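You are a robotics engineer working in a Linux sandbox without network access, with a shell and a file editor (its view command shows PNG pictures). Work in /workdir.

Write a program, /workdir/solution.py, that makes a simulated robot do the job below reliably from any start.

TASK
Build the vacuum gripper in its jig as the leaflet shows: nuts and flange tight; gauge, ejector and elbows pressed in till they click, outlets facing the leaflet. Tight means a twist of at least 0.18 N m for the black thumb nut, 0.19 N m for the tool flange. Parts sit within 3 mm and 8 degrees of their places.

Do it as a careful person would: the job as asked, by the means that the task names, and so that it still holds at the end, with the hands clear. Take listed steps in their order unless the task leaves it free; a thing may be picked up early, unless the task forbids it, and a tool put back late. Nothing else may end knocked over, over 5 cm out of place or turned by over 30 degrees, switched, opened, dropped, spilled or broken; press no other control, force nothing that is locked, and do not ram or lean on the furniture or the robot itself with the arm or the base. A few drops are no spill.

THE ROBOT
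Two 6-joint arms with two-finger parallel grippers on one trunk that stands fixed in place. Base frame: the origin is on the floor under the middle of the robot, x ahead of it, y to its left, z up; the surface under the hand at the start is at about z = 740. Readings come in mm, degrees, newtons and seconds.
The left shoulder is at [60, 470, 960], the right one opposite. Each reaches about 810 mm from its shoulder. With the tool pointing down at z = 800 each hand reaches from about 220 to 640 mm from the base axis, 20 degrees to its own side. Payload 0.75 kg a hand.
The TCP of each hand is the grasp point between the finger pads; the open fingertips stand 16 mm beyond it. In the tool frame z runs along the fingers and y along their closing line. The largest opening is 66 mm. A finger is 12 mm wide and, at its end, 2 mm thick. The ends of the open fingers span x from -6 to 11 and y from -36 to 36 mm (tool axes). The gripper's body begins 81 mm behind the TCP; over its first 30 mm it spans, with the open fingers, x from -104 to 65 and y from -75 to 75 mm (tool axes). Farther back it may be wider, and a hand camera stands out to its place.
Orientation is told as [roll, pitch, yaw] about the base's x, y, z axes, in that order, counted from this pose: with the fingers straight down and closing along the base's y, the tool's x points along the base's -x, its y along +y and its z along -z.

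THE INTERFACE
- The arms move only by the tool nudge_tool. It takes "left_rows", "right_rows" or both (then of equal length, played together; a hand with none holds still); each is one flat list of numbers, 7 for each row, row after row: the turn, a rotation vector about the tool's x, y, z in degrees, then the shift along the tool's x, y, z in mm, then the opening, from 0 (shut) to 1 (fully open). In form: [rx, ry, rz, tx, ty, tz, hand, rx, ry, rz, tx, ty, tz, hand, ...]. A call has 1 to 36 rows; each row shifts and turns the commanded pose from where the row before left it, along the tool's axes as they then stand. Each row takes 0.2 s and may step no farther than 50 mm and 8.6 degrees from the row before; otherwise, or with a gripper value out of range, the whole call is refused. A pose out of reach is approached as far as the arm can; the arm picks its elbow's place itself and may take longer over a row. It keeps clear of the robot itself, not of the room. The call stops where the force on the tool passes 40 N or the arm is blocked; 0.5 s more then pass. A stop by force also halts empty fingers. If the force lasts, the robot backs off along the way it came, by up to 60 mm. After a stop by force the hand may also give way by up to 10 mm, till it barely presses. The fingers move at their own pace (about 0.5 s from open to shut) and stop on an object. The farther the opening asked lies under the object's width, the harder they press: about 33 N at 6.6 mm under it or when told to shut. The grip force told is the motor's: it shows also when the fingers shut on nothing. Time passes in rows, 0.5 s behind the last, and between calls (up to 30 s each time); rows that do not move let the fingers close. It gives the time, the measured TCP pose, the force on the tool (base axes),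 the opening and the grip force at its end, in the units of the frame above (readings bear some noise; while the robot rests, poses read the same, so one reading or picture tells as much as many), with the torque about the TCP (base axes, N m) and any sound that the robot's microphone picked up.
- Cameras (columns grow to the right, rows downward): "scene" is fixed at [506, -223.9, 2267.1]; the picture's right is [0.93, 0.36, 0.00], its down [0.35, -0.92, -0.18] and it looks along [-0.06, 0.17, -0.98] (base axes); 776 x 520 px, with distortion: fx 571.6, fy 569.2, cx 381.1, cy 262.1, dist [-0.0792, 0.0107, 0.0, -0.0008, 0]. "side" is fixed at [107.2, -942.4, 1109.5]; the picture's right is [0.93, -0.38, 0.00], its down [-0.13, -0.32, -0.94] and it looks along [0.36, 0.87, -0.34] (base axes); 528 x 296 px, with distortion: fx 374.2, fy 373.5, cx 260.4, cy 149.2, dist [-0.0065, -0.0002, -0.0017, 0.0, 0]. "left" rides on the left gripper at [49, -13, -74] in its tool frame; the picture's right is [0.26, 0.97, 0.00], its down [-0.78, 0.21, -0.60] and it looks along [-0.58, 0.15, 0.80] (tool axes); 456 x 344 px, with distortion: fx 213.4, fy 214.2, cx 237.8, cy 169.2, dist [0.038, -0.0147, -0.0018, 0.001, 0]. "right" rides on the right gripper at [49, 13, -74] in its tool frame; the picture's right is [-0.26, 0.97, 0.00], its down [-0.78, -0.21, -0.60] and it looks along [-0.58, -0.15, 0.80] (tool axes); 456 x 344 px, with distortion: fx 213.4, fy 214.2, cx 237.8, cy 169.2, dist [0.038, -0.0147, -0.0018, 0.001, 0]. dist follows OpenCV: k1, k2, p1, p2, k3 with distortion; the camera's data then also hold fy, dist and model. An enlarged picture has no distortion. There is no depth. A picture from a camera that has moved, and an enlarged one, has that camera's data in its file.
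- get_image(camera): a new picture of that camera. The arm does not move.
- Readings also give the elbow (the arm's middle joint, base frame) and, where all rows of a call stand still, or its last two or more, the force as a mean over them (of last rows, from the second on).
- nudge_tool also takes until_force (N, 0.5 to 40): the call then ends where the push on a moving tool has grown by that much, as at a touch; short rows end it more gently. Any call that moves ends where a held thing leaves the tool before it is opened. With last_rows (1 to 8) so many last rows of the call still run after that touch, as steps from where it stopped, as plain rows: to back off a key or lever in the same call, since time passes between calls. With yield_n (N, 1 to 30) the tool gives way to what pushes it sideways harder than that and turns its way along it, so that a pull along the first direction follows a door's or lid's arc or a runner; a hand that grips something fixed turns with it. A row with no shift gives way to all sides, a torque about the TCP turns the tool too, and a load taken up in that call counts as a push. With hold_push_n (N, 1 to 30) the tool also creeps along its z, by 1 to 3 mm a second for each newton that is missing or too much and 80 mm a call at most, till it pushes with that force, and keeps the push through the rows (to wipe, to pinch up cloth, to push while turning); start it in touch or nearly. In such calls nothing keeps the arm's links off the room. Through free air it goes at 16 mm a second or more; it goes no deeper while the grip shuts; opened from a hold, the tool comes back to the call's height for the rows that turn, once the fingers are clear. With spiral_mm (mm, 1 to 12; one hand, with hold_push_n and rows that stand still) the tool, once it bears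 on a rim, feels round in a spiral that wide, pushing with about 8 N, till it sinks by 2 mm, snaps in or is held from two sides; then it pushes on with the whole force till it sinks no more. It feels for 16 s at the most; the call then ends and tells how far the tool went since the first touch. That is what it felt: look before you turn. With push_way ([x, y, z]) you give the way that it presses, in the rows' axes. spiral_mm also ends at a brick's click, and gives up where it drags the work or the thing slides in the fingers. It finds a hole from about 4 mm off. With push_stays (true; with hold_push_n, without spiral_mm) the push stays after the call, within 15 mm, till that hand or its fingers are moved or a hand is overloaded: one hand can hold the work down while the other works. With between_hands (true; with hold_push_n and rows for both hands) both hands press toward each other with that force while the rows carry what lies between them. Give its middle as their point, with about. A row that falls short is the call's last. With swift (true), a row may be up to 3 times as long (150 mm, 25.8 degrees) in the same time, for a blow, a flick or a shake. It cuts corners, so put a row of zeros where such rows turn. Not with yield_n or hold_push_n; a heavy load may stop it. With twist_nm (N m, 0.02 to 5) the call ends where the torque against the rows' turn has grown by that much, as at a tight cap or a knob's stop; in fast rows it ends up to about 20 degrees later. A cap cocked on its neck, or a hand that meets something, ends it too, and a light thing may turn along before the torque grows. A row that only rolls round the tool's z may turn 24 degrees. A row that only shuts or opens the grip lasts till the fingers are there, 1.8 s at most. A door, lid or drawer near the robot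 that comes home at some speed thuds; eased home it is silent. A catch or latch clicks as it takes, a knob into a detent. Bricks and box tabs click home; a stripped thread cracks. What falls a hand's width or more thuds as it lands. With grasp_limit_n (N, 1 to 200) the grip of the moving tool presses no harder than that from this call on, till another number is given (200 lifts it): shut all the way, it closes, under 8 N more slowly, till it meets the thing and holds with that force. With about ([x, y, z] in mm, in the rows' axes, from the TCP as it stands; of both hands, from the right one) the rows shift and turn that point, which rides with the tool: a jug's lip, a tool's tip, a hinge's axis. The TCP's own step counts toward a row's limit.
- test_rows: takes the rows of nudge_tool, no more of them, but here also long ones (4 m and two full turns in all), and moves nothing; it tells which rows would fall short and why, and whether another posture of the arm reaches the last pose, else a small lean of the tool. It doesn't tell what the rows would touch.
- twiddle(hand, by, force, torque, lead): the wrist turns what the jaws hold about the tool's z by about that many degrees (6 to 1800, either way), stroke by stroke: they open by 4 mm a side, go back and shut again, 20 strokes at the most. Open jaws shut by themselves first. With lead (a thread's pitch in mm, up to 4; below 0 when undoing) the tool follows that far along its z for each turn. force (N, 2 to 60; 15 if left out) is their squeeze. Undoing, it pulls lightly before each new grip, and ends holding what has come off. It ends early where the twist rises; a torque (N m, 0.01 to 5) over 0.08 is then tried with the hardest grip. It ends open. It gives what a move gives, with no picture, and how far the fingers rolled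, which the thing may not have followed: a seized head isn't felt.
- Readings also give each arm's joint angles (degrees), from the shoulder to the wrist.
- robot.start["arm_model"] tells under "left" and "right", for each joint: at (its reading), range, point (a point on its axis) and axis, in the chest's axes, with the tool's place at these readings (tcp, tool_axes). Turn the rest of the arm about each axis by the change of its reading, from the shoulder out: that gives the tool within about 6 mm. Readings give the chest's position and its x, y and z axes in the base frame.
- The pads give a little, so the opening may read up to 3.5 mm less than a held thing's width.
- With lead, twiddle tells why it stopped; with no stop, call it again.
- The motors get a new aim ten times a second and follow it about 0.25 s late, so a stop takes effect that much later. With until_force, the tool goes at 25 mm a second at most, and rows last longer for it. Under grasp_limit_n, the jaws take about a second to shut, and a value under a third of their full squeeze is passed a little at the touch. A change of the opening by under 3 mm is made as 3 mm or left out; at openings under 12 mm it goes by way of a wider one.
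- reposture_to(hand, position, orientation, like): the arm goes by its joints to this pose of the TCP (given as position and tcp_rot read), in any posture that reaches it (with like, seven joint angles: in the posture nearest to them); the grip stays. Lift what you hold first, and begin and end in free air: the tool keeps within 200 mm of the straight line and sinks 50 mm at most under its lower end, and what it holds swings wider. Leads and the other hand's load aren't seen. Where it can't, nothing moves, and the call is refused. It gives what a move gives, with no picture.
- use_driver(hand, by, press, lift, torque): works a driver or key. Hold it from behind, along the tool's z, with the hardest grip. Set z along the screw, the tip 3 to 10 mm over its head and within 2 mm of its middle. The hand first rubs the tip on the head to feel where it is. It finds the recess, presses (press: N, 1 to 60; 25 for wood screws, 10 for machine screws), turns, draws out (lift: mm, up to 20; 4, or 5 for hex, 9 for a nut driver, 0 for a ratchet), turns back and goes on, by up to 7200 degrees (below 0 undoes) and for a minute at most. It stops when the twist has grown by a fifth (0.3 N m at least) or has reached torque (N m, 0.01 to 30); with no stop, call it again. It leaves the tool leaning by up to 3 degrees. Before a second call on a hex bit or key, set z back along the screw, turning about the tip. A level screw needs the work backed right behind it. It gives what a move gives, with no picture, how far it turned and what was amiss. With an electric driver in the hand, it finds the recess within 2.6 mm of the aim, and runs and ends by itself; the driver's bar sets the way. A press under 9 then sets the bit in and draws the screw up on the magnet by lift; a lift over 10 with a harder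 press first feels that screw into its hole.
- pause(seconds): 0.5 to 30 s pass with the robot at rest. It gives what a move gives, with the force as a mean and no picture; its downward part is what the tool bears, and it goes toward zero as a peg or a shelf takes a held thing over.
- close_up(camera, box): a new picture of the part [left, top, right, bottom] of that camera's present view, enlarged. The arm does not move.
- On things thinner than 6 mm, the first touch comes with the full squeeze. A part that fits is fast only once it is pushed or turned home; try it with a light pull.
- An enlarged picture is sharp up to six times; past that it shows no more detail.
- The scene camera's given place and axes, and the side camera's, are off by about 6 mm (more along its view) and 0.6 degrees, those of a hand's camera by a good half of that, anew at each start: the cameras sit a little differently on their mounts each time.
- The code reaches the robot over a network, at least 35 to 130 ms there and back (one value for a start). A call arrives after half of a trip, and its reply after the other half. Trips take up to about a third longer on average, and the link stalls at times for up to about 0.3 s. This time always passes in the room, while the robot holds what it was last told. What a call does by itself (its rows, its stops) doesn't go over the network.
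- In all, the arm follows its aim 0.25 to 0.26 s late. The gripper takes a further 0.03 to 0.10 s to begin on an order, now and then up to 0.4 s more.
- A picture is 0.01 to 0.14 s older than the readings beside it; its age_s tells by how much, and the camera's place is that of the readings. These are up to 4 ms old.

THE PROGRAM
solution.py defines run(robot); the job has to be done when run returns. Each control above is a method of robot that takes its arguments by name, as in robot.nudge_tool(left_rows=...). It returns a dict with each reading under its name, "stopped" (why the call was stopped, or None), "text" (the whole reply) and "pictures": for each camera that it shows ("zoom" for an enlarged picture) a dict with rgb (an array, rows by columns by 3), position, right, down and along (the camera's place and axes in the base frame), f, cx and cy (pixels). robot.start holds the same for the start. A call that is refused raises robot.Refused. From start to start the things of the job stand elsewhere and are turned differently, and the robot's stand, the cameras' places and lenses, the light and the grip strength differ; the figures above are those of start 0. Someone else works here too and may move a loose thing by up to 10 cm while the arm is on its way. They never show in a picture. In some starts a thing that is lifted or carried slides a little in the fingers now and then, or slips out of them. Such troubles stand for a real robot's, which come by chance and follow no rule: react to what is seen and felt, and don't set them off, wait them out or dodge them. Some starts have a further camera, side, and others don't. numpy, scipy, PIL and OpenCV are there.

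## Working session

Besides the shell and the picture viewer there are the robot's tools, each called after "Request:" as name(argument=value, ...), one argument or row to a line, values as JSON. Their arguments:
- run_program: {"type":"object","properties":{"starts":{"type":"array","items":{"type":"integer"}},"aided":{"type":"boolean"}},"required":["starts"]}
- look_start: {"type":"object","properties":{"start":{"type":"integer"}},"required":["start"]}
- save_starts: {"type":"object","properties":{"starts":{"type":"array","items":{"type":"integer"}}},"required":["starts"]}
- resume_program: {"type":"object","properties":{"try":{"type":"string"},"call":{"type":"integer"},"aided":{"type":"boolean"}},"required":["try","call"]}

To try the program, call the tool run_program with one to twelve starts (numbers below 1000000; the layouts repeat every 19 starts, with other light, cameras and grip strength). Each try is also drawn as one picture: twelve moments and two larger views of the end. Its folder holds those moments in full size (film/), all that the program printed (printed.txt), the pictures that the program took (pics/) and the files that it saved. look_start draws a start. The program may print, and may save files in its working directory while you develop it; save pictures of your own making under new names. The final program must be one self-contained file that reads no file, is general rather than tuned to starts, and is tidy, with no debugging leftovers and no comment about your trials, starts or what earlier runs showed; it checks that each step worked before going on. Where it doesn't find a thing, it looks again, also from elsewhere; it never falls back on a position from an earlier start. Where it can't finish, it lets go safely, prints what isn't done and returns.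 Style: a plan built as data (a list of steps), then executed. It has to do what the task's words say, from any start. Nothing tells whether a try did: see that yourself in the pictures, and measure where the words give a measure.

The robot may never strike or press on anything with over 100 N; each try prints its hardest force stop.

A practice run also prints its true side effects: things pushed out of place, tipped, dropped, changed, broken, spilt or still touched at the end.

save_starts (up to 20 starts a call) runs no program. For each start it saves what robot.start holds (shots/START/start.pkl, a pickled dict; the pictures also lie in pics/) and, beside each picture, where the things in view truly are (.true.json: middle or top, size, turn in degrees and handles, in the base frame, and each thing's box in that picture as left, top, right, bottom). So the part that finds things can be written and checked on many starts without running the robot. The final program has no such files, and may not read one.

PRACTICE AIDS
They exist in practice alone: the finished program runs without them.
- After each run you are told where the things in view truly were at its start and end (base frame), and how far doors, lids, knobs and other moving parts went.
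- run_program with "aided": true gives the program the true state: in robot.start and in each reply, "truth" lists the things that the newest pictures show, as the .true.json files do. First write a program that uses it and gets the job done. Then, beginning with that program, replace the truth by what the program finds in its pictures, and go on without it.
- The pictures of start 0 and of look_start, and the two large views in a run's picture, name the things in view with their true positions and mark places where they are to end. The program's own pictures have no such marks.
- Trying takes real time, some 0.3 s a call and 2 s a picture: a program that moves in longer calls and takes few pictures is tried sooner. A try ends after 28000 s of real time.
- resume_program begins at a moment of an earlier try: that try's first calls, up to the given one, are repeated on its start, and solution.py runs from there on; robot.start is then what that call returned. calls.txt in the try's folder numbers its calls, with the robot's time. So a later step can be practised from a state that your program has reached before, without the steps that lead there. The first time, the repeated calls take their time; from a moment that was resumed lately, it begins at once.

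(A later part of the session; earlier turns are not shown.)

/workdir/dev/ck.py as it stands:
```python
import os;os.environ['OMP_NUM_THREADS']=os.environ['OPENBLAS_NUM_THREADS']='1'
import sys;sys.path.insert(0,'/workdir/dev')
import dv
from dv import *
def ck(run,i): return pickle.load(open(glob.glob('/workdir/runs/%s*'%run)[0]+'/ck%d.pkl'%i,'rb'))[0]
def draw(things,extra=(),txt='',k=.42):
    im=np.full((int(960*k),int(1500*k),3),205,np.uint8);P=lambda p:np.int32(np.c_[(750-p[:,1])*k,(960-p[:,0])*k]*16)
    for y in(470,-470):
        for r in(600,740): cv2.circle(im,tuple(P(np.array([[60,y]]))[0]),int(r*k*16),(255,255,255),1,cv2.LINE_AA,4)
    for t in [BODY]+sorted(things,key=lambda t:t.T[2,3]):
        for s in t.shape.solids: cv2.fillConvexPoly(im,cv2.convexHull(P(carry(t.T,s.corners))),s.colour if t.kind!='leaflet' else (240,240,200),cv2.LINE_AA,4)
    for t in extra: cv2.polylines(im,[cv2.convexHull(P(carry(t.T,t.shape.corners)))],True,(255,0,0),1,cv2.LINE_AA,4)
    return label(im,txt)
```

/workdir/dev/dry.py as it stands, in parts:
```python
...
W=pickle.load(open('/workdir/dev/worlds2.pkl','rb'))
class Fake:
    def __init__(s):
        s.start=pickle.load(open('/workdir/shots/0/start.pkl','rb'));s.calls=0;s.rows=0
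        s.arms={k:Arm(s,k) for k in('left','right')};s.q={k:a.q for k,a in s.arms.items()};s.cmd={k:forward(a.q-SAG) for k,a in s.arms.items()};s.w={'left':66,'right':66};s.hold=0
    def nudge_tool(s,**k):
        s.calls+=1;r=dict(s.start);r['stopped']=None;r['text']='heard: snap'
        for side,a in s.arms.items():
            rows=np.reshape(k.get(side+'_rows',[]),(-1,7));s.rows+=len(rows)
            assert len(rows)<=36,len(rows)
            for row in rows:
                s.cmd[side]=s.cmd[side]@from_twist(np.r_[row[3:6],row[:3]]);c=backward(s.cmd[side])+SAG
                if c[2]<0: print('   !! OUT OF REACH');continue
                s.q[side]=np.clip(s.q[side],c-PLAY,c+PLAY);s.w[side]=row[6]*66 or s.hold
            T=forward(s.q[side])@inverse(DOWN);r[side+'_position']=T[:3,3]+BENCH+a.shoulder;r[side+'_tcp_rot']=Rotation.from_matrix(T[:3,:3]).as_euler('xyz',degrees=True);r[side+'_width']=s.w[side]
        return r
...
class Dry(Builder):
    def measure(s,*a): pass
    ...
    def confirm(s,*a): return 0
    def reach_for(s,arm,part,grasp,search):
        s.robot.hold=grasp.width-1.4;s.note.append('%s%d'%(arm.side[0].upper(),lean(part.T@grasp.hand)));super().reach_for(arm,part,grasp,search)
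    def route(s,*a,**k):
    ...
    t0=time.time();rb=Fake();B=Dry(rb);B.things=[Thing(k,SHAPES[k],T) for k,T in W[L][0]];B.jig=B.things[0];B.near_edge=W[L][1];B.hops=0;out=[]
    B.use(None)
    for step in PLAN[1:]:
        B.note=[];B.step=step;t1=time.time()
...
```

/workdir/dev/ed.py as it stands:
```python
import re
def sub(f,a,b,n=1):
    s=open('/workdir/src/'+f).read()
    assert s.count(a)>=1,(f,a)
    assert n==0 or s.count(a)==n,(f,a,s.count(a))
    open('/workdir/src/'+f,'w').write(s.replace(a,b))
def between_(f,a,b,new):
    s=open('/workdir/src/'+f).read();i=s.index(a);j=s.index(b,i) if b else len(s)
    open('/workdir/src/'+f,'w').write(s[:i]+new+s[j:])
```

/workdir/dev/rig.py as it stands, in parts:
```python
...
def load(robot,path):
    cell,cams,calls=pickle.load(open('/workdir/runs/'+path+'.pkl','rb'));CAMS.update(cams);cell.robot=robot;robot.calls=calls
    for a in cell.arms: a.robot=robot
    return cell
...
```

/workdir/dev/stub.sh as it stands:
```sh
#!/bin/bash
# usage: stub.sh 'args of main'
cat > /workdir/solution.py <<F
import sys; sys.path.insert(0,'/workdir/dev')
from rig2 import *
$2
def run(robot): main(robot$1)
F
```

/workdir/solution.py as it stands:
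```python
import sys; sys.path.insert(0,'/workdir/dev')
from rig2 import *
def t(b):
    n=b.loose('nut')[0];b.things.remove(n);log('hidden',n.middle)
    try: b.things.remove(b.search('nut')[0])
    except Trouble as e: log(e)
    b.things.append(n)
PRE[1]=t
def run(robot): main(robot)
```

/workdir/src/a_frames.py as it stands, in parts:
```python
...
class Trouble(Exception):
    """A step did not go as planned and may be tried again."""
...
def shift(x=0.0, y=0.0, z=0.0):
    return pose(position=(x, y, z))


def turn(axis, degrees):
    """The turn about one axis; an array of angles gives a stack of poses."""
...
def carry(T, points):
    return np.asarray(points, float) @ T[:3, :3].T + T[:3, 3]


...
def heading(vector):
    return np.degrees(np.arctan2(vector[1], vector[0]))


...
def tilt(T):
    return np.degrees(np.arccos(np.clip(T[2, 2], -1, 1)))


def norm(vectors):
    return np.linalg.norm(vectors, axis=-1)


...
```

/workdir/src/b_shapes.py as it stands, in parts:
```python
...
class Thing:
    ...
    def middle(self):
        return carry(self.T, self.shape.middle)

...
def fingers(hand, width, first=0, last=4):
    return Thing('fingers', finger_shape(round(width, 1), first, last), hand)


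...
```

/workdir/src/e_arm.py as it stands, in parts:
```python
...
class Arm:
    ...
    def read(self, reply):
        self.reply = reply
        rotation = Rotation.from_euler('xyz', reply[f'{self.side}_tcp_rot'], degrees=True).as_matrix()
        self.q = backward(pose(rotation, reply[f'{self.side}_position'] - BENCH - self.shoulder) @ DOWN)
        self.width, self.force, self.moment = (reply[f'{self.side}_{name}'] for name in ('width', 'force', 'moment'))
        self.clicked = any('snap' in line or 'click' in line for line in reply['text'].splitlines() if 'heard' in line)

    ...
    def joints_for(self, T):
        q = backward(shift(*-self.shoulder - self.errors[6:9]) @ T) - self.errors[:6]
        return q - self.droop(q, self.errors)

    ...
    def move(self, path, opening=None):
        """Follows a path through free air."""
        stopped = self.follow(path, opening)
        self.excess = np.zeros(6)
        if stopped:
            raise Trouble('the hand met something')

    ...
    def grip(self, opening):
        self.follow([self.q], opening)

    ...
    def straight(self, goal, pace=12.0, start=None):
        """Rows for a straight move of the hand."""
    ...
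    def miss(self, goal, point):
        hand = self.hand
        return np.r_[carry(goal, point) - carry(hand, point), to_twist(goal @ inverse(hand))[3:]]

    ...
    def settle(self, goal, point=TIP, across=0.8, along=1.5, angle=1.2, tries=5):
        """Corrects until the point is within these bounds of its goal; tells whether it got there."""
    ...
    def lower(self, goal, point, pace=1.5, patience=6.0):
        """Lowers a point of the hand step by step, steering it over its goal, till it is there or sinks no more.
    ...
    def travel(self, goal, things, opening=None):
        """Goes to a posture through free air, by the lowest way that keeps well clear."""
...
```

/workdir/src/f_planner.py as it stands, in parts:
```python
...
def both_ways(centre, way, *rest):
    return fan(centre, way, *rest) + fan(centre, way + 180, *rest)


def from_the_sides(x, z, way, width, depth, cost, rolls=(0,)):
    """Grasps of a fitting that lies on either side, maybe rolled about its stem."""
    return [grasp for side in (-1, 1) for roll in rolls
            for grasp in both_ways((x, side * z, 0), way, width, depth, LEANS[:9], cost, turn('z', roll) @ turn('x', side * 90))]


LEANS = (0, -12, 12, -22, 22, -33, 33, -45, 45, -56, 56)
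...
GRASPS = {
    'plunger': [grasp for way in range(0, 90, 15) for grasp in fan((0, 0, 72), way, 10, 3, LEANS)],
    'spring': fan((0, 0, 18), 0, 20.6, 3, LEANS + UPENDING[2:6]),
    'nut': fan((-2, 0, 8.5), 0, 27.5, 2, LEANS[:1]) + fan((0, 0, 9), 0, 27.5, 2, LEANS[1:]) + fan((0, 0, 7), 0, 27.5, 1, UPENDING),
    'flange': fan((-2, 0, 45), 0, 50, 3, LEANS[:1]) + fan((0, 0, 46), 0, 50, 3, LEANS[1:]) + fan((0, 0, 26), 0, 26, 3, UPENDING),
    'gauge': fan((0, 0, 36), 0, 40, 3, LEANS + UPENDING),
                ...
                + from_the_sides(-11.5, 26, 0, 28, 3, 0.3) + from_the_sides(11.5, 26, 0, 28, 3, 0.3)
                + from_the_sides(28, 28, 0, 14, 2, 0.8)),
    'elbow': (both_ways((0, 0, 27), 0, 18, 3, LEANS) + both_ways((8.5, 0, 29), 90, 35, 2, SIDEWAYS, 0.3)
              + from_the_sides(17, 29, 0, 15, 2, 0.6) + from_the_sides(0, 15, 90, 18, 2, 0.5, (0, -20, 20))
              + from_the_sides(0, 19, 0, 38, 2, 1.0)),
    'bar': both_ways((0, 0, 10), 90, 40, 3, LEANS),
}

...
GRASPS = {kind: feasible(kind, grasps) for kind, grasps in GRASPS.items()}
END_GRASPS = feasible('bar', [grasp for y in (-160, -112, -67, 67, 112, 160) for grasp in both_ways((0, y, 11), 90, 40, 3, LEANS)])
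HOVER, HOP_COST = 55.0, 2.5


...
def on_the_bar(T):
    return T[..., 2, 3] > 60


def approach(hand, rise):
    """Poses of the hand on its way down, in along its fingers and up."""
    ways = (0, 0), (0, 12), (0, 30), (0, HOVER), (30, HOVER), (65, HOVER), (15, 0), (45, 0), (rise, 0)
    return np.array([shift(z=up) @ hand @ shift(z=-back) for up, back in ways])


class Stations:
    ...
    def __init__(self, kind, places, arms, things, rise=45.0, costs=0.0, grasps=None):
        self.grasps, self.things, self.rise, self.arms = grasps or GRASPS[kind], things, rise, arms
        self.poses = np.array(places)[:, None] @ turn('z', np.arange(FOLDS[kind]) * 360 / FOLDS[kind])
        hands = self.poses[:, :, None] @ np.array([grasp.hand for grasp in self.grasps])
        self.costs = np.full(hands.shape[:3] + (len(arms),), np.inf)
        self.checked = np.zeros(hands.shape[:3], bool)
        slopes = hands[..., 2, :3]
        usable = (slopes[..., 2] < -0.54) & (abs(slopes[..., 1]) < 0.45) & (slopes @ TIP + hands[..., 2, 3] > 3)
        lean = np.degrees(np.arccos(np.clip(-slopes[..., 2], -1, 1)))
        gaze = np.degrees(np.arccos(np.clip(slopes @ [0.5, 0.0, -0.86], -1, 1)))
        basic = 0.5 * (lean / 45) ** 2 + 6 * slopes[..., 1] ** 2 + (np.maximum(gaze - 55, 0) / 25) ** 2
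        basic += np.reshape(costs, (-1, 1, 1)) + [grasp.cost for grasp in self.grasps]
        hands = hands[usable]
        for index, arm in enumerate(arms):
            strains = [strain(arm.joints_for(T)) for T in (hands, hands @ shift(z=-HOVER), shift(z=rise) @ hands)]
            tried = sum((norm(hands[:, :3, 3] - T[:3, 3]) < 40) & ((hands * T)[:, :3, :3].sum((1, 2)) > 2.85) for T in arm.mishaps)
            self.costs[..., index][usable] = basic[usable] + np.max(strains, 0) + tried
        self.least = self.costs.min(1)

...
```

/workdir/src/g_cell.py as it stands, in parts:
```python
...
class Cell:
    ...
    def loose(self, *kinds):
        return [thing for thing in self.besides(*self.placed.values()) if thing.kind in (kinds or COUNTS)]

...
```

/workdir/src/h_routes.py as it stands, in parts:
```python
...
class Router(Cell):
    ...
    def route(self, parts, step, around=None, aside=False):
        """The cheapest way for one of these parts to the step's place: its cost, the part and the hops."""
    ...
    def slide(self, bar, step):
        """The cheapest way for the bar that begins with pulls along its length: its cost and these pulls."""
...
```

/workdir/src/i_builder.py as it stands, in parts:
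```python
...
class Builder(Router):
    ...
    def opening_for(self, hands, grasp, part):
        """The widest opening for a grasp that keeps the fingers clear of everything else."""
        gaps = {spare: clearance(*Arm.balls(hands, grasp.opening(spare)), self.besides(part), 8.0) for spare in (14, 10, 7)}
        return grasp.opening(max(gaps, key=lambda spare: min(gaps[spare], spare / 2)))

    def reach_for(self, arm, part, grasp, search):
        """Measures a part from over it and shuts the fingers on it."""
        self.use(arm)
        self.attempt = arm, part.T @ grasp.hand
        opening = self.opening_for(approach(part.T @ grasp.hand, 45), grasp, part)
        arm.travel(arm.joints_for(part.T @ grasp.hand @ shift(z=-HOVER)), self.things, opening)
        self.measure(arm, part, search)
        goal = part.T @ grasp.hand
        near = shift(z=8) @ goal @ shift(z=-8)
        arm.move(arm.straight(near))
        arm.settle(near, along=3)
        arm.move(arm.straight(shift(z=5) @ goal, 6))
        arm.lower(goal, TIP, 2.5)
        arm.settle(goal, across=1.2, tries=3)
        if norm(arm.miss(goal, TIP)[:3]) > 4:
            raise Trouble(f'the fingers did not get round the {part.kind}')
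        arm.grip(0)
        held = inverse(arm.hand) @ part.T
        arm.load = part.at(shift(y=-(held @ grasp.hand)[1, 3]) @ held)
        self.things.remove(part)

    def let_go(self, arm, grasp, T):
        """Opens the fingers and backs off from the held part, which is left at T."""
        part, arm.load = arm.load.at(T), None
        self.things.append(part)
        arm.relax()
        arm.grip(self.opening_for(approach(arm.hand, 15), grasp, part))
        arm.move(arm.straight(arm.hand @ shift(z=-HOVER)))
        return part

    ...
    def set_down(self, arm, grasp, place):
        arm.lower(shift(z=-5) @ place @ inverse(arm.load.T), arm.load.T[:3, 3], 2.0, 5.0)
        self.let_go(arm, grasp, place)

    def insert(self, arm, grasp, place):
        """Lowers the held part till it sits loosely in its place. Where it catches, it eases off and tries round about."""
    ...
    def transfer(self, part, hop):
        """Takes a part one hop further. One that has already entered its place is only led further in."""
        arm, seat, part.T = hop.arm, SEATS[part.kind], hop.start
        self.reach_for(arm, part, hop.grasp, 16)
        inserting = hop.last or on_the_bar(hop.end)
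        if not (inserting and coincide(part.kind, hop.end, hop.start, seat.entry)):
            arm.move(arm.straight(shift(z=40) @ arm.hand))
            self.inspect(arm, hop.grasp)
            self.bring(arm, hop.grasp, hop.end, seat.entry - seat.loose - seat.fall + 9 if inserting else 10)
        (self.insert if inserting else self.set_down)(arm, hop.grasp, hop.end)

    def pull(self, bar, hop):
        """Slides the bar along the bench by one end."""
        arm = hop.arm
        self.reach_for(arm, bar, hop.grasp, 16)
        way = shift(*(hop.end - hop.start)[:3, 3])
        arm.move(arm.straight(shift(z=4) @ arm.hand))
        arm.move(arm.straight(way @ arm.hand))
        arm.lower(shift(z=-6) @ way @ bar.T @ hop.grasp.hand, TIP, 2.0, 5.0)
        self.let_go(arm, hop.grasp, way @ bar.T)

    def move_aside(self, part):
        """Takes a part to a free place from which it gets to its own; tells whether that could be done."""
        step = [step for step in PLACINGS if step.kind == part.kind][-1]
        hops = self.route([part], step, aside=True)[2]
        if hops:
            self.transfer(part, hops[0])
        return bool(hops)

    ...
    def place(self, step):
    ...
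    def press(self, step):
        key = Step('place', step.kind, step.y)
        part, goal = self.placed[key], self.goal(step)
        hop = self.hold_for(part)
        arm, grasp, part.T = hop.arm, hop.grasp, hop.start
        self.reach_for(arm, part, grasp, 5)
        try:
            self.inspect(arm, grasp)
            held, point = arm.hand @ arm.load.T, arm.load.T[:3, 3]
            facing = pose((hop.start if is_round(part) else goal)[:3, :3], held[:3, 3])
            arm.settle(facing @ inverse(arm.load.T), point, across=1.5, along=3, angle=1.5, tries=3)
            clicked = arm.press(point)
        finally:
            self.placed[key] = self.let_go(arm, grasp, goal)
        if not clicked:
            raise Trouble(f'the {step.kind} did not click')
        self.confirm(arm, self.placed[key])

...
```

View /tmp/v.png

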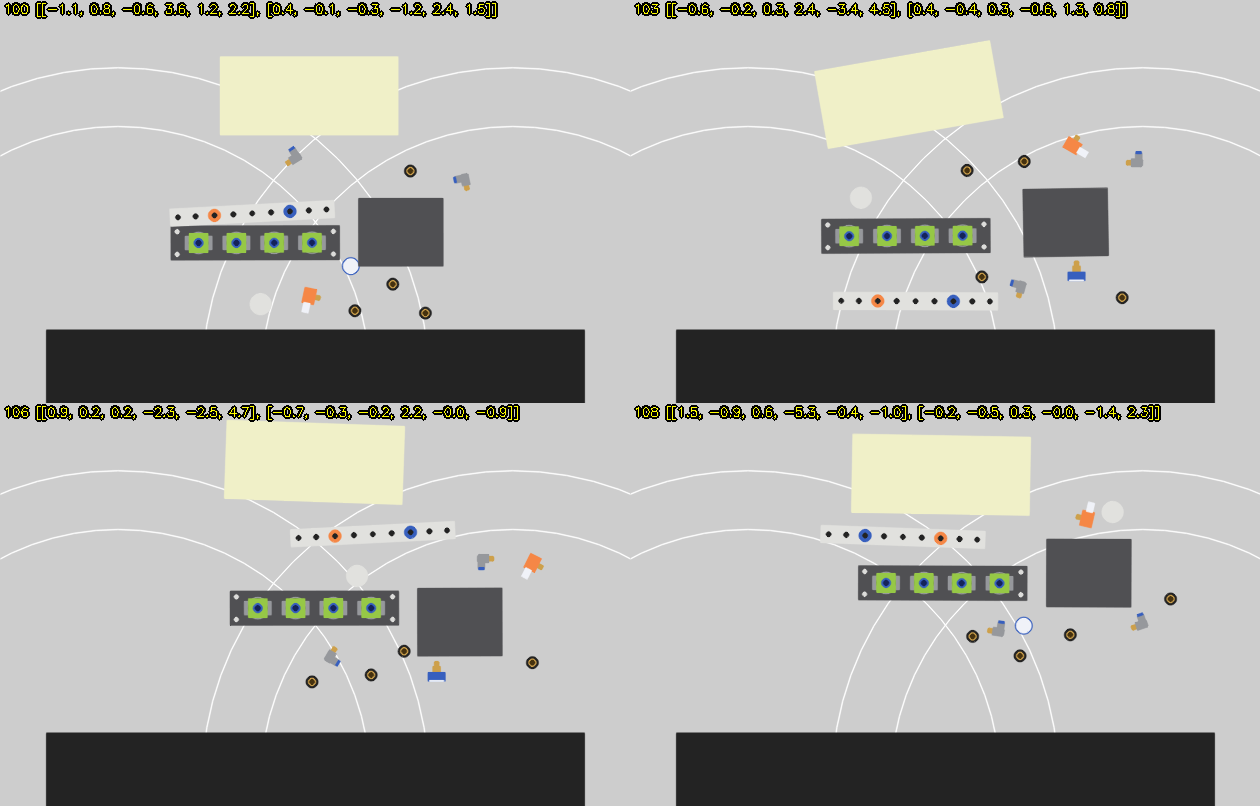

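```bash
cd /workdir; for s in 100 103 106 108; do echo == $s; sed -n '/STEP 10/,$p' runs/031_start$s/out.txt | grep -v '^    #\|held\|lower' | cut -c1-220 | head -24; done; cat shots/5/pics/000_scene.true.json 2>/dev/null | head -c 1500; ls shots
```

```text
== 100
STEP 10 place the bar at +0 mm  call 431 t 532 real 516 cpu 37
  hop c431 elbow right g31 lean 0/0 from [ 509. -361.    9.] to [ 606. -296.    9.] yaw 0
  hop c459 nut right g1 lean 12/12 from [ 554. -226.    0.] to [294. -45.   0.] yaw -30
!!! place the bar at +0 mm: no hand can take the bar to its place ['perform', 'place'] call 488
  survey c505 jig(382,143) hol(408,-203) bar(453,150) lea(732,15) fla(236,130) gau(327,-84) eje(244,11/90) nut(284,-184) elb(588,57/90) elb(619,-318/90) nut(292,-46) nut(221,-93) nut(215,-261)
!!! place the bar at +0 mm: no hand can take the bar to its place ['perform', 'place'] call 505
  survey c520 jig(382,143) hol(408,-203) bar(453,150) lea(732,15) fla(236,130) gau(327,-84) eje(244,11/90) nut(284,-184) elb(588,57/90) elb(619,-318/90) nut(292,-46) nut(221,-93) nut(215,-261)
!!! place the bar at +0 mm: no hand can take the bar to its place ['perform', 'place'] call 520
  survey c535 jig(382,143) hol(408,-203) bar(453,150) lea(732,15) fla(236,130) gau(327,-84) eje(244,11/90) nut(284,-184) elb(588,56/90) elb(619,-318/90) nut(292,-46) nut(221,-93) nut(215,-261)
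!!! place the bar at +0 mm: no hand can take the bar to its place ['perform', 'place'] call 535
  survey c550 jig(382,143) hol(408,-203) bar(453,150) lea(732,15) fla(236,130) gau(327,-84) eje(244,11/90) elb(588,57/90) nut(284,-184) elb(619,-318/90) nut(292,-46) nut(221,-93) nut(215,-261)
!!! place the bar at +0 mm: no hand can take the bar to its place ['perform', 'place'] call 550
!!! Not done: place the bar at +0 mm; place the nut at -45 mm; tighten the nut at -45 mm; place the nut at +45 mm; tighten the nut at +45 mm; place the nut at -135 mm; tighten the nut at -135 mm; place the nut at +135 mm
STEP 29 stand back  call 550 t 633 real 714 cpu 75
END call 550 t 633 real 714
== 103
STEP 10 place the bar at +0 mm  call 513 t 622 real 589 cpu 37
  hop c513 nut right g1 lean 12/12 from [ 252. -421.    0.] to [326.   0.   0.] yaw 0
  hop c543 elbow right g31 lean 0/0 from [ 253. -174.    9.] to [ 478. -431.    9.] yaw 0
  hop c572 nut left g1 lean 12/12 from [302. -87.   0.] to [518. 315.   0.] yaw 45
  hop c611 gauge right g16 lean 0/0 from [ 339. -312.   20.] to [ 346. -146.   20.] yaw -75
!!! place the bar at +0 mm: the gauge is not where it was ['transfer', 'reach_for', 'measure'] call 616
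  survey c628 jig(399,94) hol(431,-286) bar(244,71) lea(740,87) eje(614,-313/90) fla(490,201) elb(489,-446/90) nut(517,314) elb(583,-446/90) nut(576,-187) nut(555,-51) gau(249,-310/90) nut(328,3)
  hop c628 gauge right g13 lean 15/0 from [ 272. -316.   20.] to [ 346. -146.   20.] yaw 78
  hop c657 gauge left g8 lean 47/45 from [ 346. -146.   20.] to [390. 405.   0.] yaw 45
  hop c695 nut left g2 lean 12/12 from [328.   3.   0.] to [550. 405.   0.] yaw 59
!!! place the bar at +0 mm: no hand can take the bar to its place ['perform', 'place'] call 726
  survey c739 jig(399,94) hol(431,-286) bar(244,71) lea(740,87) eje(614,-313/90) gau(389,403) fla(490,201) nut(549,403) elb(489,-446/90) nut(517,314) elb(583,-446/90) nut(576,-187) nut(555,-51)
!!! place the bar at +0 mm: no hand can take the bar to its place ['perform', 'place'] call 739
  survey c750 jig(399,94) hol(431,-286) bar(244,71) lea(740,87) eje(614,-313/90) gau(389,403) fla(490,201) nut(549,403) elb(489,-446/90) elb(583,-446/90) nut(517,314) nut(576,-187) nut(555,-51)
!!! place the bar at +0 mm: no hand can take the bar to its place ['perform', 'place'] call 750
  survey c761 jig(399,94) hol(431,-286) bar(244,71) lea(735,87) eje(614,-313/90) gau(389,403) fla(490,201) nut(549,403) elb(489,-446/90) nut(517,314) elb(583,-446/90) nut(576,-187) nut(555,-51)
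!!! place the bar at +0 mm: no hand can take the bar to its place ['perform', 'place'] call 761
!!! Not done: place the bar at +0 mm; place the nut at -45 mm; tighten the nut at -45 mm; place the nut at +45 mm; tighten the nut at +45 mm; place the nut at -135 mm; tighten the nut at -135 mm; place the nut at +135 mm
STEP 29 stand back  call 761 t 1023 real 1064 cpu 186
END call 761 t 1023 real 1064
== 106
STEP 10 place the bar at +0 mm  call 577 t 690 real 644 cpu 38
  hop c577 elbow right g32 lean 20/20 from [ 590. -424.    9.] to [370. 107.   9.] yaw -59
  hop c611 ejector right g49 lean 0/0 from [ 569. -540.   10.] to [ 571. -430.   10.] yaw 0
  hop c644 ejector right g49 lean 0/0 from [ 571. -430.   10.] to [ 571. -430.   10.] yaw 0
  hop c671 ejector right g49 lean 0/0 from [ 571. -430.   10.] to [ 571. -430.   10.] yaw 0
  hop c702 ejector right g49 lean 0/0 from [ 571. -430.   10.] to [ 571. -430.   10.] yaw 0
  hop c726 ejector right g49 lean 0/0 from [ 571. -430.   10.] to [ 571. -430.   10.] yaw 0
  hop c752 ejector right g49 lean 0/0 from [ 571. -430.   10.] to [ 571. -430.   10.] yaw 0
  hop c781 ejector right g49 lean 0/0 from [ 571. -430.   10.] to [ 571. -430.   10.] yaw 0
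  hop c812 ejector right g49 lean 0/0 from [ 571. -430.   10.] to [ 571. -430.   10.] yaw 0
  hop c847 ejector right g49 lean 0/0 from [ 571. -430.   10.] to [ 571. -430.   10.] yaw 0
!!! place the bar at +0 mm: the bar was handed on too often ['perform', 'place'] call 874
  survey c885 jig(472,2) hol(439,-343) bar(648,-136) lea(819,2) eje(582,-448/89) fla(549,-99) elb(358,89/89) elb(359,-44/89) nut(342,-516) gau(322,-288/90) nut(370,-211) nut(297,8) nut(313,-132)
  hop c885 ejector right g52 lean 0/0 from [ 571. -428.   10.] to [ 571. -430.   10.] yaw 0
  hop c911 ejector right g52 lean 0/0 from [ 571. -430.   10.] to [ 571. -430.   10.] yaw 0
  hop c937 ejector right g52 lean 0/0 from [ 571. -430.   10.] to [ 571. -430.   10.] yaw 0
  hop c963 ejector right g52 lean 0/0 from [ 571. -430.   10.] to [ 571. -430.   10.] yaw 0
  hop c992 ejector right g52 lean 0/0 from [ 571. -430.   10.] to [ 571. -430.   10.] yaw 0
  hop c1024 ejector right g52 lean 0/0 from [ 571. -430.   10.] to [ 571. -430.   10.] yaw 0
  hop c1051 ejector right g52 lean 0/0 from [ 571. -430.   10.] to [ 571. -430.   10.] yaw 0
  hop c1080 ejector right g52 lean 0/0 from [ 571. -430.   10.] to [ 571. -430.   10.] yaw 0
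  hop c1113 ejector right g52 lean 0/0 from [ 571. -430.   10.] to [ 571. -430.   10.] yaw 0
  hop c1142 ejector right g52 lean 0/0 from [ 571. -430.   10.] to [ 571. -430.   10.] yaw 0
!!! place the bar at +0 mm: the bar was handed on too often ['perform', 'place'] call 1168
== 108
STEP 10 place the bar at +0 mm  call 604 t 728 real 666 cpu 44
  hop c604 ejector right g66 lean 22/22 from [ 691. -312.   10.] to [379.  65.  10.] yaw 0
  hop c633 flange right g6 lean 33/33 from [ 702. -398.   -0.] to [390. 135.   0.] yaw -90
!!! place the bar at +0 mm: no hand can take the bar to its place ['perform', 'place'] call 672
  survey c690 jig(532,6) hol(556,-341) bar(642,101) lea(789,9) gau(430,-186) fla(391,138) eje(391,46/90) elb(425,-121/89) elb(439,-458/89) nut(494,-535) nut(359,-177) nut(409,-297) nut(405,-64)
!!! place the bar at +0 mm: no hand can take the bar to its place ['perform', 'place'] call 690
  survey c706 jig(532,6) hol(556,-341) bar(642,101) lea(789,9) gau(430,-186) fla(391,138) eje(391,46/90) elb(439,-458/89) elb(425,-121/89) nut(494,-535) nut(359,-177) nut(409,-297) nut(405,-64)
!!! place the bar at +0 mm: no hand can take the bar to its place ['perform', 'place'] call 706
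  survey c722 jig(532,6) hol(556,-341) bar(642,101) lea(789,9) gau(430,-186) fla(391,138) eje(391,46/90) elb(439,-458/89) elb(425,-121/89) nut(494,-536) nut(359,-177) nut(409,-297) nut(405,-64)
!!! place the bar at +0 mm: no hand can take the bar to its place ['perform', 'place'] call 722
  survey c738 jig(532,6) hol(556,-341) bar(642,101) lea(789,9) fla(391,138) gau(430,-186) eje(391,46/90) elb(425,-121/89) elb(439,-459/89) nut(359,-177) nut(494,-536) nut(409,-297) nut(405,-64)
!!! place the bar at +0 mm: no hand can take the bar to its place ['perform', 'place'] call 738
!!! Not done: place the bar at +0 mm; place the nut at -45 mm; tighten the nut at -45 mm; place the nut at +45 mm; tighten the nut at +45 mm; place the nut at -135 mm; tighten the nut at -135 mm; place the nut at +135 mm
STEP 29 stand back  call 738 t 843 real 870 cpu 94
END call 738 t 843 real 870
{"time_s": 0.0, "things": [{"name": "suction plunger", "centre": [283.0, 239.0, 788.0], "size": [44.0, 44.0, 97.0], "yaw": -52.0, "tilt": 0, "foot_top_z": [740.0, 837.0], "box": [264, 236, 290, 261]}, {"name": "blue spring", "centre": [289.0, 323.0, 756.0], "size": [21.0, 21.0, 32.0], "yaw": 27.0, "tilt": 0, "foot_top_z": [740.0, 772.0], "box": [237, 239, 249, 250]}, {"name": "suction plunger", "centre": [383.0, 595.0, 788.0], "size": [44.0, 44.0, 97.0], "yaw": 169.0, "tilt": 0, "foot_top_z": [740.0, 837.0], "box": [132, 192, 149, 211]}, {"name": "blue spring", "centre": [359.0, 417.0, 756.0], "size": [21.0, 21.0, 32.0], "yaw": 148.0, "tilt": 0, "foot_top_z": [740.0, 772.0], "box": [201, 209, 213, 219]}, {"name": "suction plunger", "centre": [260.0, 464.0, 788.0], "size": [44.0, 44.0, 97.0], "yaw": -9.0, "tilt": 0, "foot_top_z": [740.0, 837.0], "box": [168, 242, 195, 264]}, {"name": "blue spring", "centre":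 [363.0, 473.0, 756.0], "size": [21.0, 21.0, 32.0], "yaw": -12.0, "tilt": 0, "foot_top_z": [740.0, 772.0], "box": [179, 205, 192, 217]}, {"name": "suction plunger", "centre": [548.0, 344.0, 788.0], "size": [44.0, 44.0, 97.0], "yaw": -101.0, "tilt": 0, "foot_top_z": [740.0, 837.0], "box": [233, 127, 255, 151]}, {"name": "blue spring", "centre": [243.0, 625.0, 756.0], "size": [21.0, 21.0, 32.0], "yaw": -121.0, "tilt": 0, "foot_top_z": [740.0, 772.0], "box": [112, 251, 126, 261]}, {"name": "vacuum bar", "centre": [440.0, 157.0, 750.0], "size": [390.0, 40.0, 20.0], "yaw": 93.0,0
1
10
11
12
13
14
15
16
17
18
2
3
4
5
6
7
8
9
```

```bash
cd /workdir; cat > /tmp/e1.py <<'E'
import sys;sys.path.insert(0,'/workdir/dev')
from ed import *
sub('f_planner.py',"""    'bar': both_ways((0, 0, 10), 90, 40, 3, LEANS),
""","""    'bar': [grasp for y in (0, -18, 18) for grasp in both_ways((0, y, 10), 90, 40, 3, LEANS[:7] + (-40, 40), abs(y) / 18)],
""")
sub('f_planner.py',"""HOVER, HOP_COST = 55.0, 2.5
""","""# The poses in which a part can be taken to lie. On the bench the bar can be gripped askew; it then tips to suit the fingers.
LIKES = {kind: turn('z', np.arange(fold) * 360 / fold) for kind, fold in FOLDS.items()}
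LIKES['bar'] = np.array([np.eye(4)] + [shift(z=12.5) @ turn('y', angle) @ shift(z=-10) for angle in (-12, 12)])
HOVER, HOP_COST = 55.0, 2.5
""")
sub('f_planner.py',"""        self.poses = np.array(places)[:, None] @ turn('z', np.arange(FOLDS[kind]) * 360 / FOLDS[kind])
""","""        self.poses = np.array(places)[:, None] @ LIKES[kind]
        askew = np.where(LIKES[kind][:, 2, 2] < 0.999, np.where(on_the_bar(self.poses), np.inf, 0.7), 0.0)
""")
sub('f_planner.py',"""        basic += np.reshape(costs, (-1, 1, 1)) + [grasp.cost for grasp in self.grasps]
""","""        basic += np.reshape(costs, (-1, 1, 1)) + askew[..., None] + [grasp.cost for grasp in self.grasps]
""")
E
python3 /tmp/e1.py; cat > /tmp/v.py <<'E'
import sys;sys.path.insert(0,'/workdir/dev')
from ck import *
print(len(GRASPS['bar']),len(END_GRASPS))
step=PLAN[10]
def lean(h): return round(180-tilt(h))
def hp(hops): return ['%s g%d l%d/%d tip%d/%d %s->%s yaw%d'%(h.arm.side[0],(GRASPS['bar']+END_GRASPS).index(h.grasp),lean(h.start@h.grasp.hand),lean(h.end@h.grasp.hand),tilt(h.start),tilt(h.end),h.start[:2,3].round(),h.end[:2,3].round(),heading(h.end[:,0])) for h in hops]
for s in(100,103,106,108):
    b=ck('031_start%d'%s,10);bar=b.loose('bar')[0];t=time.time()
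    c,p,h=b.route([bar],step);print(s,'route %.1f'%c,hp(h),'%.0fs'%(time.time()-t));t=time.time()
    c,h=b.slide(bar,step);print(s,'slide %.1f'%c,hp(h),'%.0fs'%(time.time()-t))
E
python3 /tmp/v.py; cat dev/det.py | head -30; python3 -c "
import json;d=json.load(open('/workdir/shots/5/pics/000_scene.true.json'));print([(t['name'],t['centre']) for t in d['things']])"
```

```text
48 96
100 route 1.4 ['l g0 l12/0 tip11/0 [451. 150.]->[383. 143.] yaw0'] 0s
100 slide inf [] 0s
103 route 0.0 ['l g0 l0/0 tip0/0 [244.  71.]->[399.  94.] yaw0'] 0s
103 slide 2.6 ['l g66 l0/0 tip0/0 [244.  71.]->[244. 121.] yaw179'] 0s
106 route inf [] 1s
106 slide 6.8 ['r g126 l12/12 tip12/12 [ 651. -136.]->[ 663. -386.] yaw-177'] 8s
108 route inf [] 1s
108 slide 6.6 ['l g126 l12/0 tip11/0 [644. 101.]->[650. 301.] yaw-2'] 2s
import sys;sys.path.insert(0,'/workdir/dev')
import dv
from off import *
L=[]
dv.LOG_=lambda *a:L.append(' '.join(map(str,a)))
sel=[int(a) for a in sys.argv[1:]];out={};ims=[]
for s,v,kn in mosaics():
    if sel and s%19 not in sel: continue
    t0=time.time();L.clear();S=Survey(v)
    for t in kn:
        if t.kind!='bar': S.accept(t,7)
    S.accept(find_bar(v,S.things)[0],7);S.accept(S.find_leaflet(),15);t1=time.time()
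    P=S.find_parts({k:n for k,n in COUNTS.items() if k!='bar'})
    tr=[(t['name'].split()[-1],np.array(t['centre'])-BENCH,t['tilt']) for t in truth(s)]
    bar=[t for t in S.things if t.kind=='bar'][0];off=bar.middle-[c for k,c,_ in tr if k=='bar'][0]
    bad=[(k,c) for k,c,tl in tr if k!='bar' and not any(p.kind==k and norm((p.middle-off-c)[:2])<12 and abs(tilt(p.T)-tl)<20 for p in P)]
    print(s%19,len(P),'t %.0f %.0f'%(t1-t0,time.time()-t1),'edge %.0f'%S.near_edge,'BAD' if bad else '',bad,'| least',L[-1],'| minshare',min(l.split('share ')[1][:4] for l in L),flush=True)
    out[s%19]=[(t.kind,t.T) for t in S.things],S.near_edge
    ims.append(label(show(v,S.things,k=.42),str(s%19)))
for i in range(0,len(ims),4): grid(ims[i:i+4],2,'/tmp/det%d.png'%(i//4))
if not sel: pickle.dump(out,open('/workdir/dev/worlds.pkl','wb'))
[('suction plunger', [283.0, 239.0, 788.0]), ('blue spring', [289.0, 323.0, 756.0]), ('suction plunger', [383.0, 595.0, 788.0]), ('blue spring', [359.0, 417.0, 756.0]), ('suction plunger', [260.0, 464.0, 788.0]), ('blue spring', [363.0, 473.0, 756.0]), ('suction plunger', [548.0, 344.0, 788.0]), ('blue spring', [243.0, 625.0, 756.0]), ('vacuum bar', [440.0, 157.0, 750.0]), ('black thumb nut', [209.0, -87.0, 747.0]), ('black thumb nut', [539.0, -218.0, 747.0]), ('black thumb nut', [272.0, -176.0, 747.0]), ('black thumb nut', [203.0, -254.0, 747.0]), ('tool flange', [225.0, 137.0, 766.0]), ('vacuum gauge', [315.0, -77.0, 763.0]), ('vacuum ejector', [232.0, 18.0, 750.0])]
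```

```bash
cd /workdir; cat > /tmp/e1.py <<'E'
import sys;sys.path.insert(0,'/workdir/dev')
from ed import *
between_('i_builder.py',"    def reach_for(","    def let_go(",'''    def reach_for(self, part, hop, search):
        """Measures a part from over it and shuts the fingers on it."""
        arm, grasp, like = hop.arm, hop.grasp, inverse(part.T) @ hop.start
        goal = hop.start @ grasp.hand
        self.use(arm)
        self.attempt = arm, goal
        opening = self.opening_for(approach(goal, 45), grasp, part)
        arm.travel(arm.joints_for(goal @ shift(z=-HOVER)), self.things, opening)
        self.measure(arm, part, search)
        goal = part.T @ like @ grasp.hand
        depth = carry(part.T, part.shape.corners)[:, 2].max() - carry(goal, TIP)[2]
        over = shift(z=np.clip(depth + 4, 8, 22)) @ goal
        arm.move(arm.straight(over))
        arm.settle(over, across=1.0, along=3)
        arm.lower(goal, TIP, 3.0)
        arm.settle(goal, across=1.3, along=2.0, angle=2.0, tries=3)
        if norm(arm.miss(goal, TIP)[:3]) > 5:
            raise Trouble(f'the fingers did not get round the {part.kind}')
        arm.grip(0)
        held = inverse(arm.hand) @ part.T @ like
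        arm.load = part.at(shift(y=-(held @ grasp.hand)[1, 3]) @ held)
        self.things.remove(part)

''')
sub('i_builder.py',"""        self.let_go(arm, grasp, place)

    def insert""","""        flat = shift(*place[:2, 3]) @ turn('z', heading(place[:, 0]))
        self.let_go(arm, grasp, flat if arm.load.kind == 'bar' else place)

    def insert""")
sub('i_builder.py',"""        arm, seat, part.T = hop.arm, SEATS[part.kind], hop.start
        self.reach_for(arm, part, hop.grasp, 16)
""","""        arm, seat = hop.arm, SEATS[part.kind]
        self.reach_for(part, hop, 16)
""")
between_('i_builder.py',"        self.reach_for(arm, bar, hop.grasp, 16)","    def move_aside",'''        self.reach_for(bar, hop, 16)
        end = hop.end @ inverse(hop.start) @ arm.hand
        arm.move(arm.straight(shift(z=4) @ arm.hand))
        arm.move(arm.straight(shift(z=4) @ end))
        self.set_down(arm, hop.grasp, end @ arm.load.T)

''')
sub('i_builder.py',"""        arm, grasp, part.T = hop.arm, hop.grasp, hop.start
        self.reach_for(arm, part, grasp, 5)
""","""        arm, grasp = hop.arm, hop.grasp
        self.reach_for(part, hop, 5)
""")
sub('f_planner.py',"from_the_sides(28, 28, 0, 14, 2, 0.8)","from_the_sides(28, 28, 0, 14, 3, 0.8)")
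sub('f_planner.py',"from_the_sides(17, 29, 0, 15, 2, 0.6) + from_the_sides(0, 15, 90, 18, 2, 0.5, (0, -20, 20))","from_the_sides(17, 29, 0, 15, 3, 0.6) + from_the_sides(0, 15, 90, 18, 3, 0.5, (0, -20, 20))")
E
python3 /tmp/e1.py
cat > dev/align.py <<'E'
import sys;sys.path.insert(0,'/workdir/dev')
from ck import *
import json
W=pickle.load(open('/workdir/dev/worlds2.pkl','rb'));out={}
for L,(things,edge) in sorted(W.items()):
    tr=json.load(open('/workdir/shots/%d/pics/000_scene.true.json'%L))['things'];A=[];B=[]
    for t in tr:
        k=t['name'].split()[-1];c=np.array(t['centre'][:2])
        m=[Thing(kk,SHAPES[kk],T).middle[:2] for kk,T in things if kk==k]
        if m:
            m=min(m,key=lambda p:norm(p-c))
            if norm(m-c)<45: A.append(m);B.append(c)
    M,_=cv2.estimateAffine2D(np.float32(A),np.float32(B),method=cv2.LMEDS)
    res=norm(np.array(A)@M[:,:2].T+M[:,2]-B);ang=np.degrees(np.arctan2(M[1,0]-M[0,1],M[0,0]+M[1,1]))
    new=[]
    for k,T in things:
        p=M[:,:2]@T[:2,3]+M[:,2];new.append((k,shift(*p)@turn('z',ang)@shift(*-T[:2,3])@T))
    d=new[0][1][:2,3]-things[0][1][:2,3]
    out[L]=new,edge+d[0];print(L,len(A),'res %.1f'%np.median(res),d,'%.1f'%ang,'edge %.0f'%out[L][1],new[0][1][:2,3])
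pickle.dump(out,open('/workdir/dev/worlds3.pkl','wb'))
E
python3 dev/align.py
python3 - <<'E'
s=open('/workdir/dev/dry.py').read()
s=s.replace("worlds2","worlds3")
s=s.replace("""    def reach_for(s,arm,part,grasp,search):
        s.robot.hold=grasp.width-1.4;s.note.append('%s%d'%(arm.side[0].upper(),lean(part.T@grasp.hand)));super().reach_for(arm,part,grasp,search)""","""    def reach_for(s,part,hop,search):
        s.robot.hold=hop.grasp.width-1.4;s.note.append('%s%d%s'%(hop.arm.side[0].upper(),lean(hop.start@hop.grasp.hand),'t' if part.kind=='bar' and tilt(hop.start)>3 else ''));super().reach_for(part,hop,search)""")
s=s.replace("""    B.use(None)
""","""    rnd=np.random.default_rng(SEED*100+L)
    if SEED:
        for a in B.arms: a.errors[:9]=rnd.normal(0,[.9,.5,.5,2.8,2.3,2.6,2,2,2])
        for t in B.things[3:]: t.T=shift(*rnd.normal(0,1,2))@t.T
    B.use(None)
""")
s=s.replace("class Fake:","SEED=int(os.environ.get('SEED',0))\nclass Fake:")
open('/workdir/dev/dry.py','w').write(s)
E
```

```text
0 16 res 0.5 [-15.11  -3.49] -0.6 edge 203 [419.96  50.34]
1 16 res 0.6 [-13.79   9.38] -0.2 edge 201 [419.69 -49.69]
2 16 res 0.4 [-13.48  -2.97] 0.1 edge 202 [420.1   49.55]
3 16 res 0.7 [-2.7  10.33] -0.7 edge 201 [420.04 100.06]
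4 16 res 0.5 [4.24 5.16] -0.1 edge 201 [420.1   50.13]
5 16 res 0.3 [-0.42 -1.93] 0.2 edge 191 [369.74 149.6 ]
6 16 res 0.6 [-19.3   -5.89] 0.0 edge 250 [469.83  -0.48]
7 16 res 0.5 [-11.65   0.44] 0.4 edge 201 [419.86  50.38]
8 16 res 0.8 [ -9.77 -21.34] -0.3 edge 202 [419.92  98.7 ]
9 16 res 0.7 [-10.37   2.04] 0.1 edge 252 [470.01  49.75]
10 16 res 0.6 [-4.4   7.77] 0.4 edge 190 [369.82   0.55]
11 16 res 0.5 [11.02  2.17] -0.0 edge 251 [470.     0.48]
12 16 res 0.6 [-1.98  7.81] 0.6 edge 200 [420.    49.48]
13 16 res 0.7 [-2.03 -8.94] 0.1 edge 303 [520.01  -0.88]
14 16 res 0.5 [-6.19  0.9 ] 0.5 edge 200 [419.86  49.6 ]
15 16 res 0.4 [-9.66  4.38] 0.6 edge 252 [470.02 100.02]
16 16 res 0.4 [5.74 5.36] -0.2 edge 200 [419.98  51.19]
17 16 res 0.5 [-2.24  6.29] 0.3 edge 195 [370.08 -50.47]
18 16 res 0.4 [-2.46 -6.51] -0.1 edge 203 [419.77 -50.09]
```

```bash
cd /workdir; grep -n "STEP 10" runs/031_start{100,106,108}/out.txt; dev/stub.sh ',resume=("031_start100",10),stop=11' 'VERB.add("views")'; cat solution.py; (SEED=1 SHORT=1 nohup python3 dev/dry.py 5 8 11 13 16 6 9 15 1 2 3 4 7 10 12 14 17 18 0 > /tmp/d0.txt 2>&1 &)
```

```text
runs/031_start100/out.txt:108:STEP 10 place the bar at +0 mm  call 431 t 532 real 516 cpu 37
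runs/031_start106/out.txt:136:STEP 10 place the bar at +0 mm  call 577 t 690 real 644 cpu 38
runs/031_start108/out.txt:125:STEP 10 place the bar at +0 mm  call 604 t 728 real 666 cpu 44
import sys; sys.path.insert(0,'/workdir/dev')
from rig2 import *
VERB.add("views")
def run(robot): main(robot,resume=("031_start100",10),stop=11)
```

Request:
resume_program(
  try="031_start100",
  call=431,
)

```text
start 100: the program ran to its end; ended at 581 s after 45 calls; force stops 0; side effects: none; picture: runs/032_start100/film.png
truly, at the start (base frame, mm): suction plunger middle [283.0, 239.0, 788.0], turned -52.0 degrees; blue spring middle [289.0, 323.0, 756.0], turned 28.0 degrees; suction plunger middle [383.0, 595.0, 788.0], turned 169.0 degrees; blue spring middle [359.0, 417.0, 756.0], turned 149.0 degrees; suction plunger middle [260.0, 464.0, 788.0], turned -9.0 degrees; blue spring middle [363.0, 473.0, 756.0], turned -12.0 degrees; suction plunger middle [548.0, 345.0, 788.0], turned -101.0 degrees; blue spring middle [243.0, 625.0, 756.0], turned -121.0 degrees; vacuum bar middle [440.0, 157.0, 750.0], turned 93.0 degrees; black thumb nut middle [209.0, -87.0, 747.0], turned -36.0 degrees; black thumb nut middle [539.0, -217.0, 747.0], turned -16.0 degrees; black thumb nut middle [272.0, -176.0, 747.0], turned 167.0 degrees; black thumb nut middle [203.0, -254.0, 747.0], turned -51.0 degrees; tool flange middle [225.0, 137.0, 766.0], turned 38.0 degrees; vacuum gauge middle [315.0, -77.0, 763.0], turned -79.0 degrees; vacuum ejector middle [232.0, 18.0, 750.0], turned 23.0 degrees
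truly, at the end (base frame, mm): suction plunger middle [370.0, 104.0, 796.0], turned -180.0 degrees; blue spring middle [371.0, 14.0, 792.0], turned 163.0 degrees; suction plunger middle [371.0, 14.0, 796.0], turned -90.0 degrees; blue spring middle [369.0, 195.0, 792.0], turned 159.0 degrees; suction plunger middle [370.0, 285.0, 796.0], turned -180.0 degrees; blue spring middle [371.0, 105.0, 792.0], turned -11.0 degrees; suction plunger middle [370.0, 195.0, 796.0], turned -1.0 degrees; blue spring middle [370.0, 286.0, 792.0], turned 41.0 degrees; vacuum bar middle [371.0, 150.0, 818.0], turned -90.0 degrees; black thumb nut middle [209.0, -87.0, 747.0], turned -36.0 degrees; black thumb nut middle [539.0, -217.0, 747.0], turned -16.0 degrees; black thumb nut middle [272.0, -176.0, 747.0], turned 167.0 degrees; black thumb nut middle [203.0, -254.0, 747.0], turned -51.0 degrees; tool flange middle [225.0, 137.0, 766.0], turned 38.0 degrees; vacuum gauge middle [315.0, -77.0, 763.0], turned -79.0 degrees; vacuum ejector middle [232.0, 18.0, 750.0], turned 23.0 degrees
```

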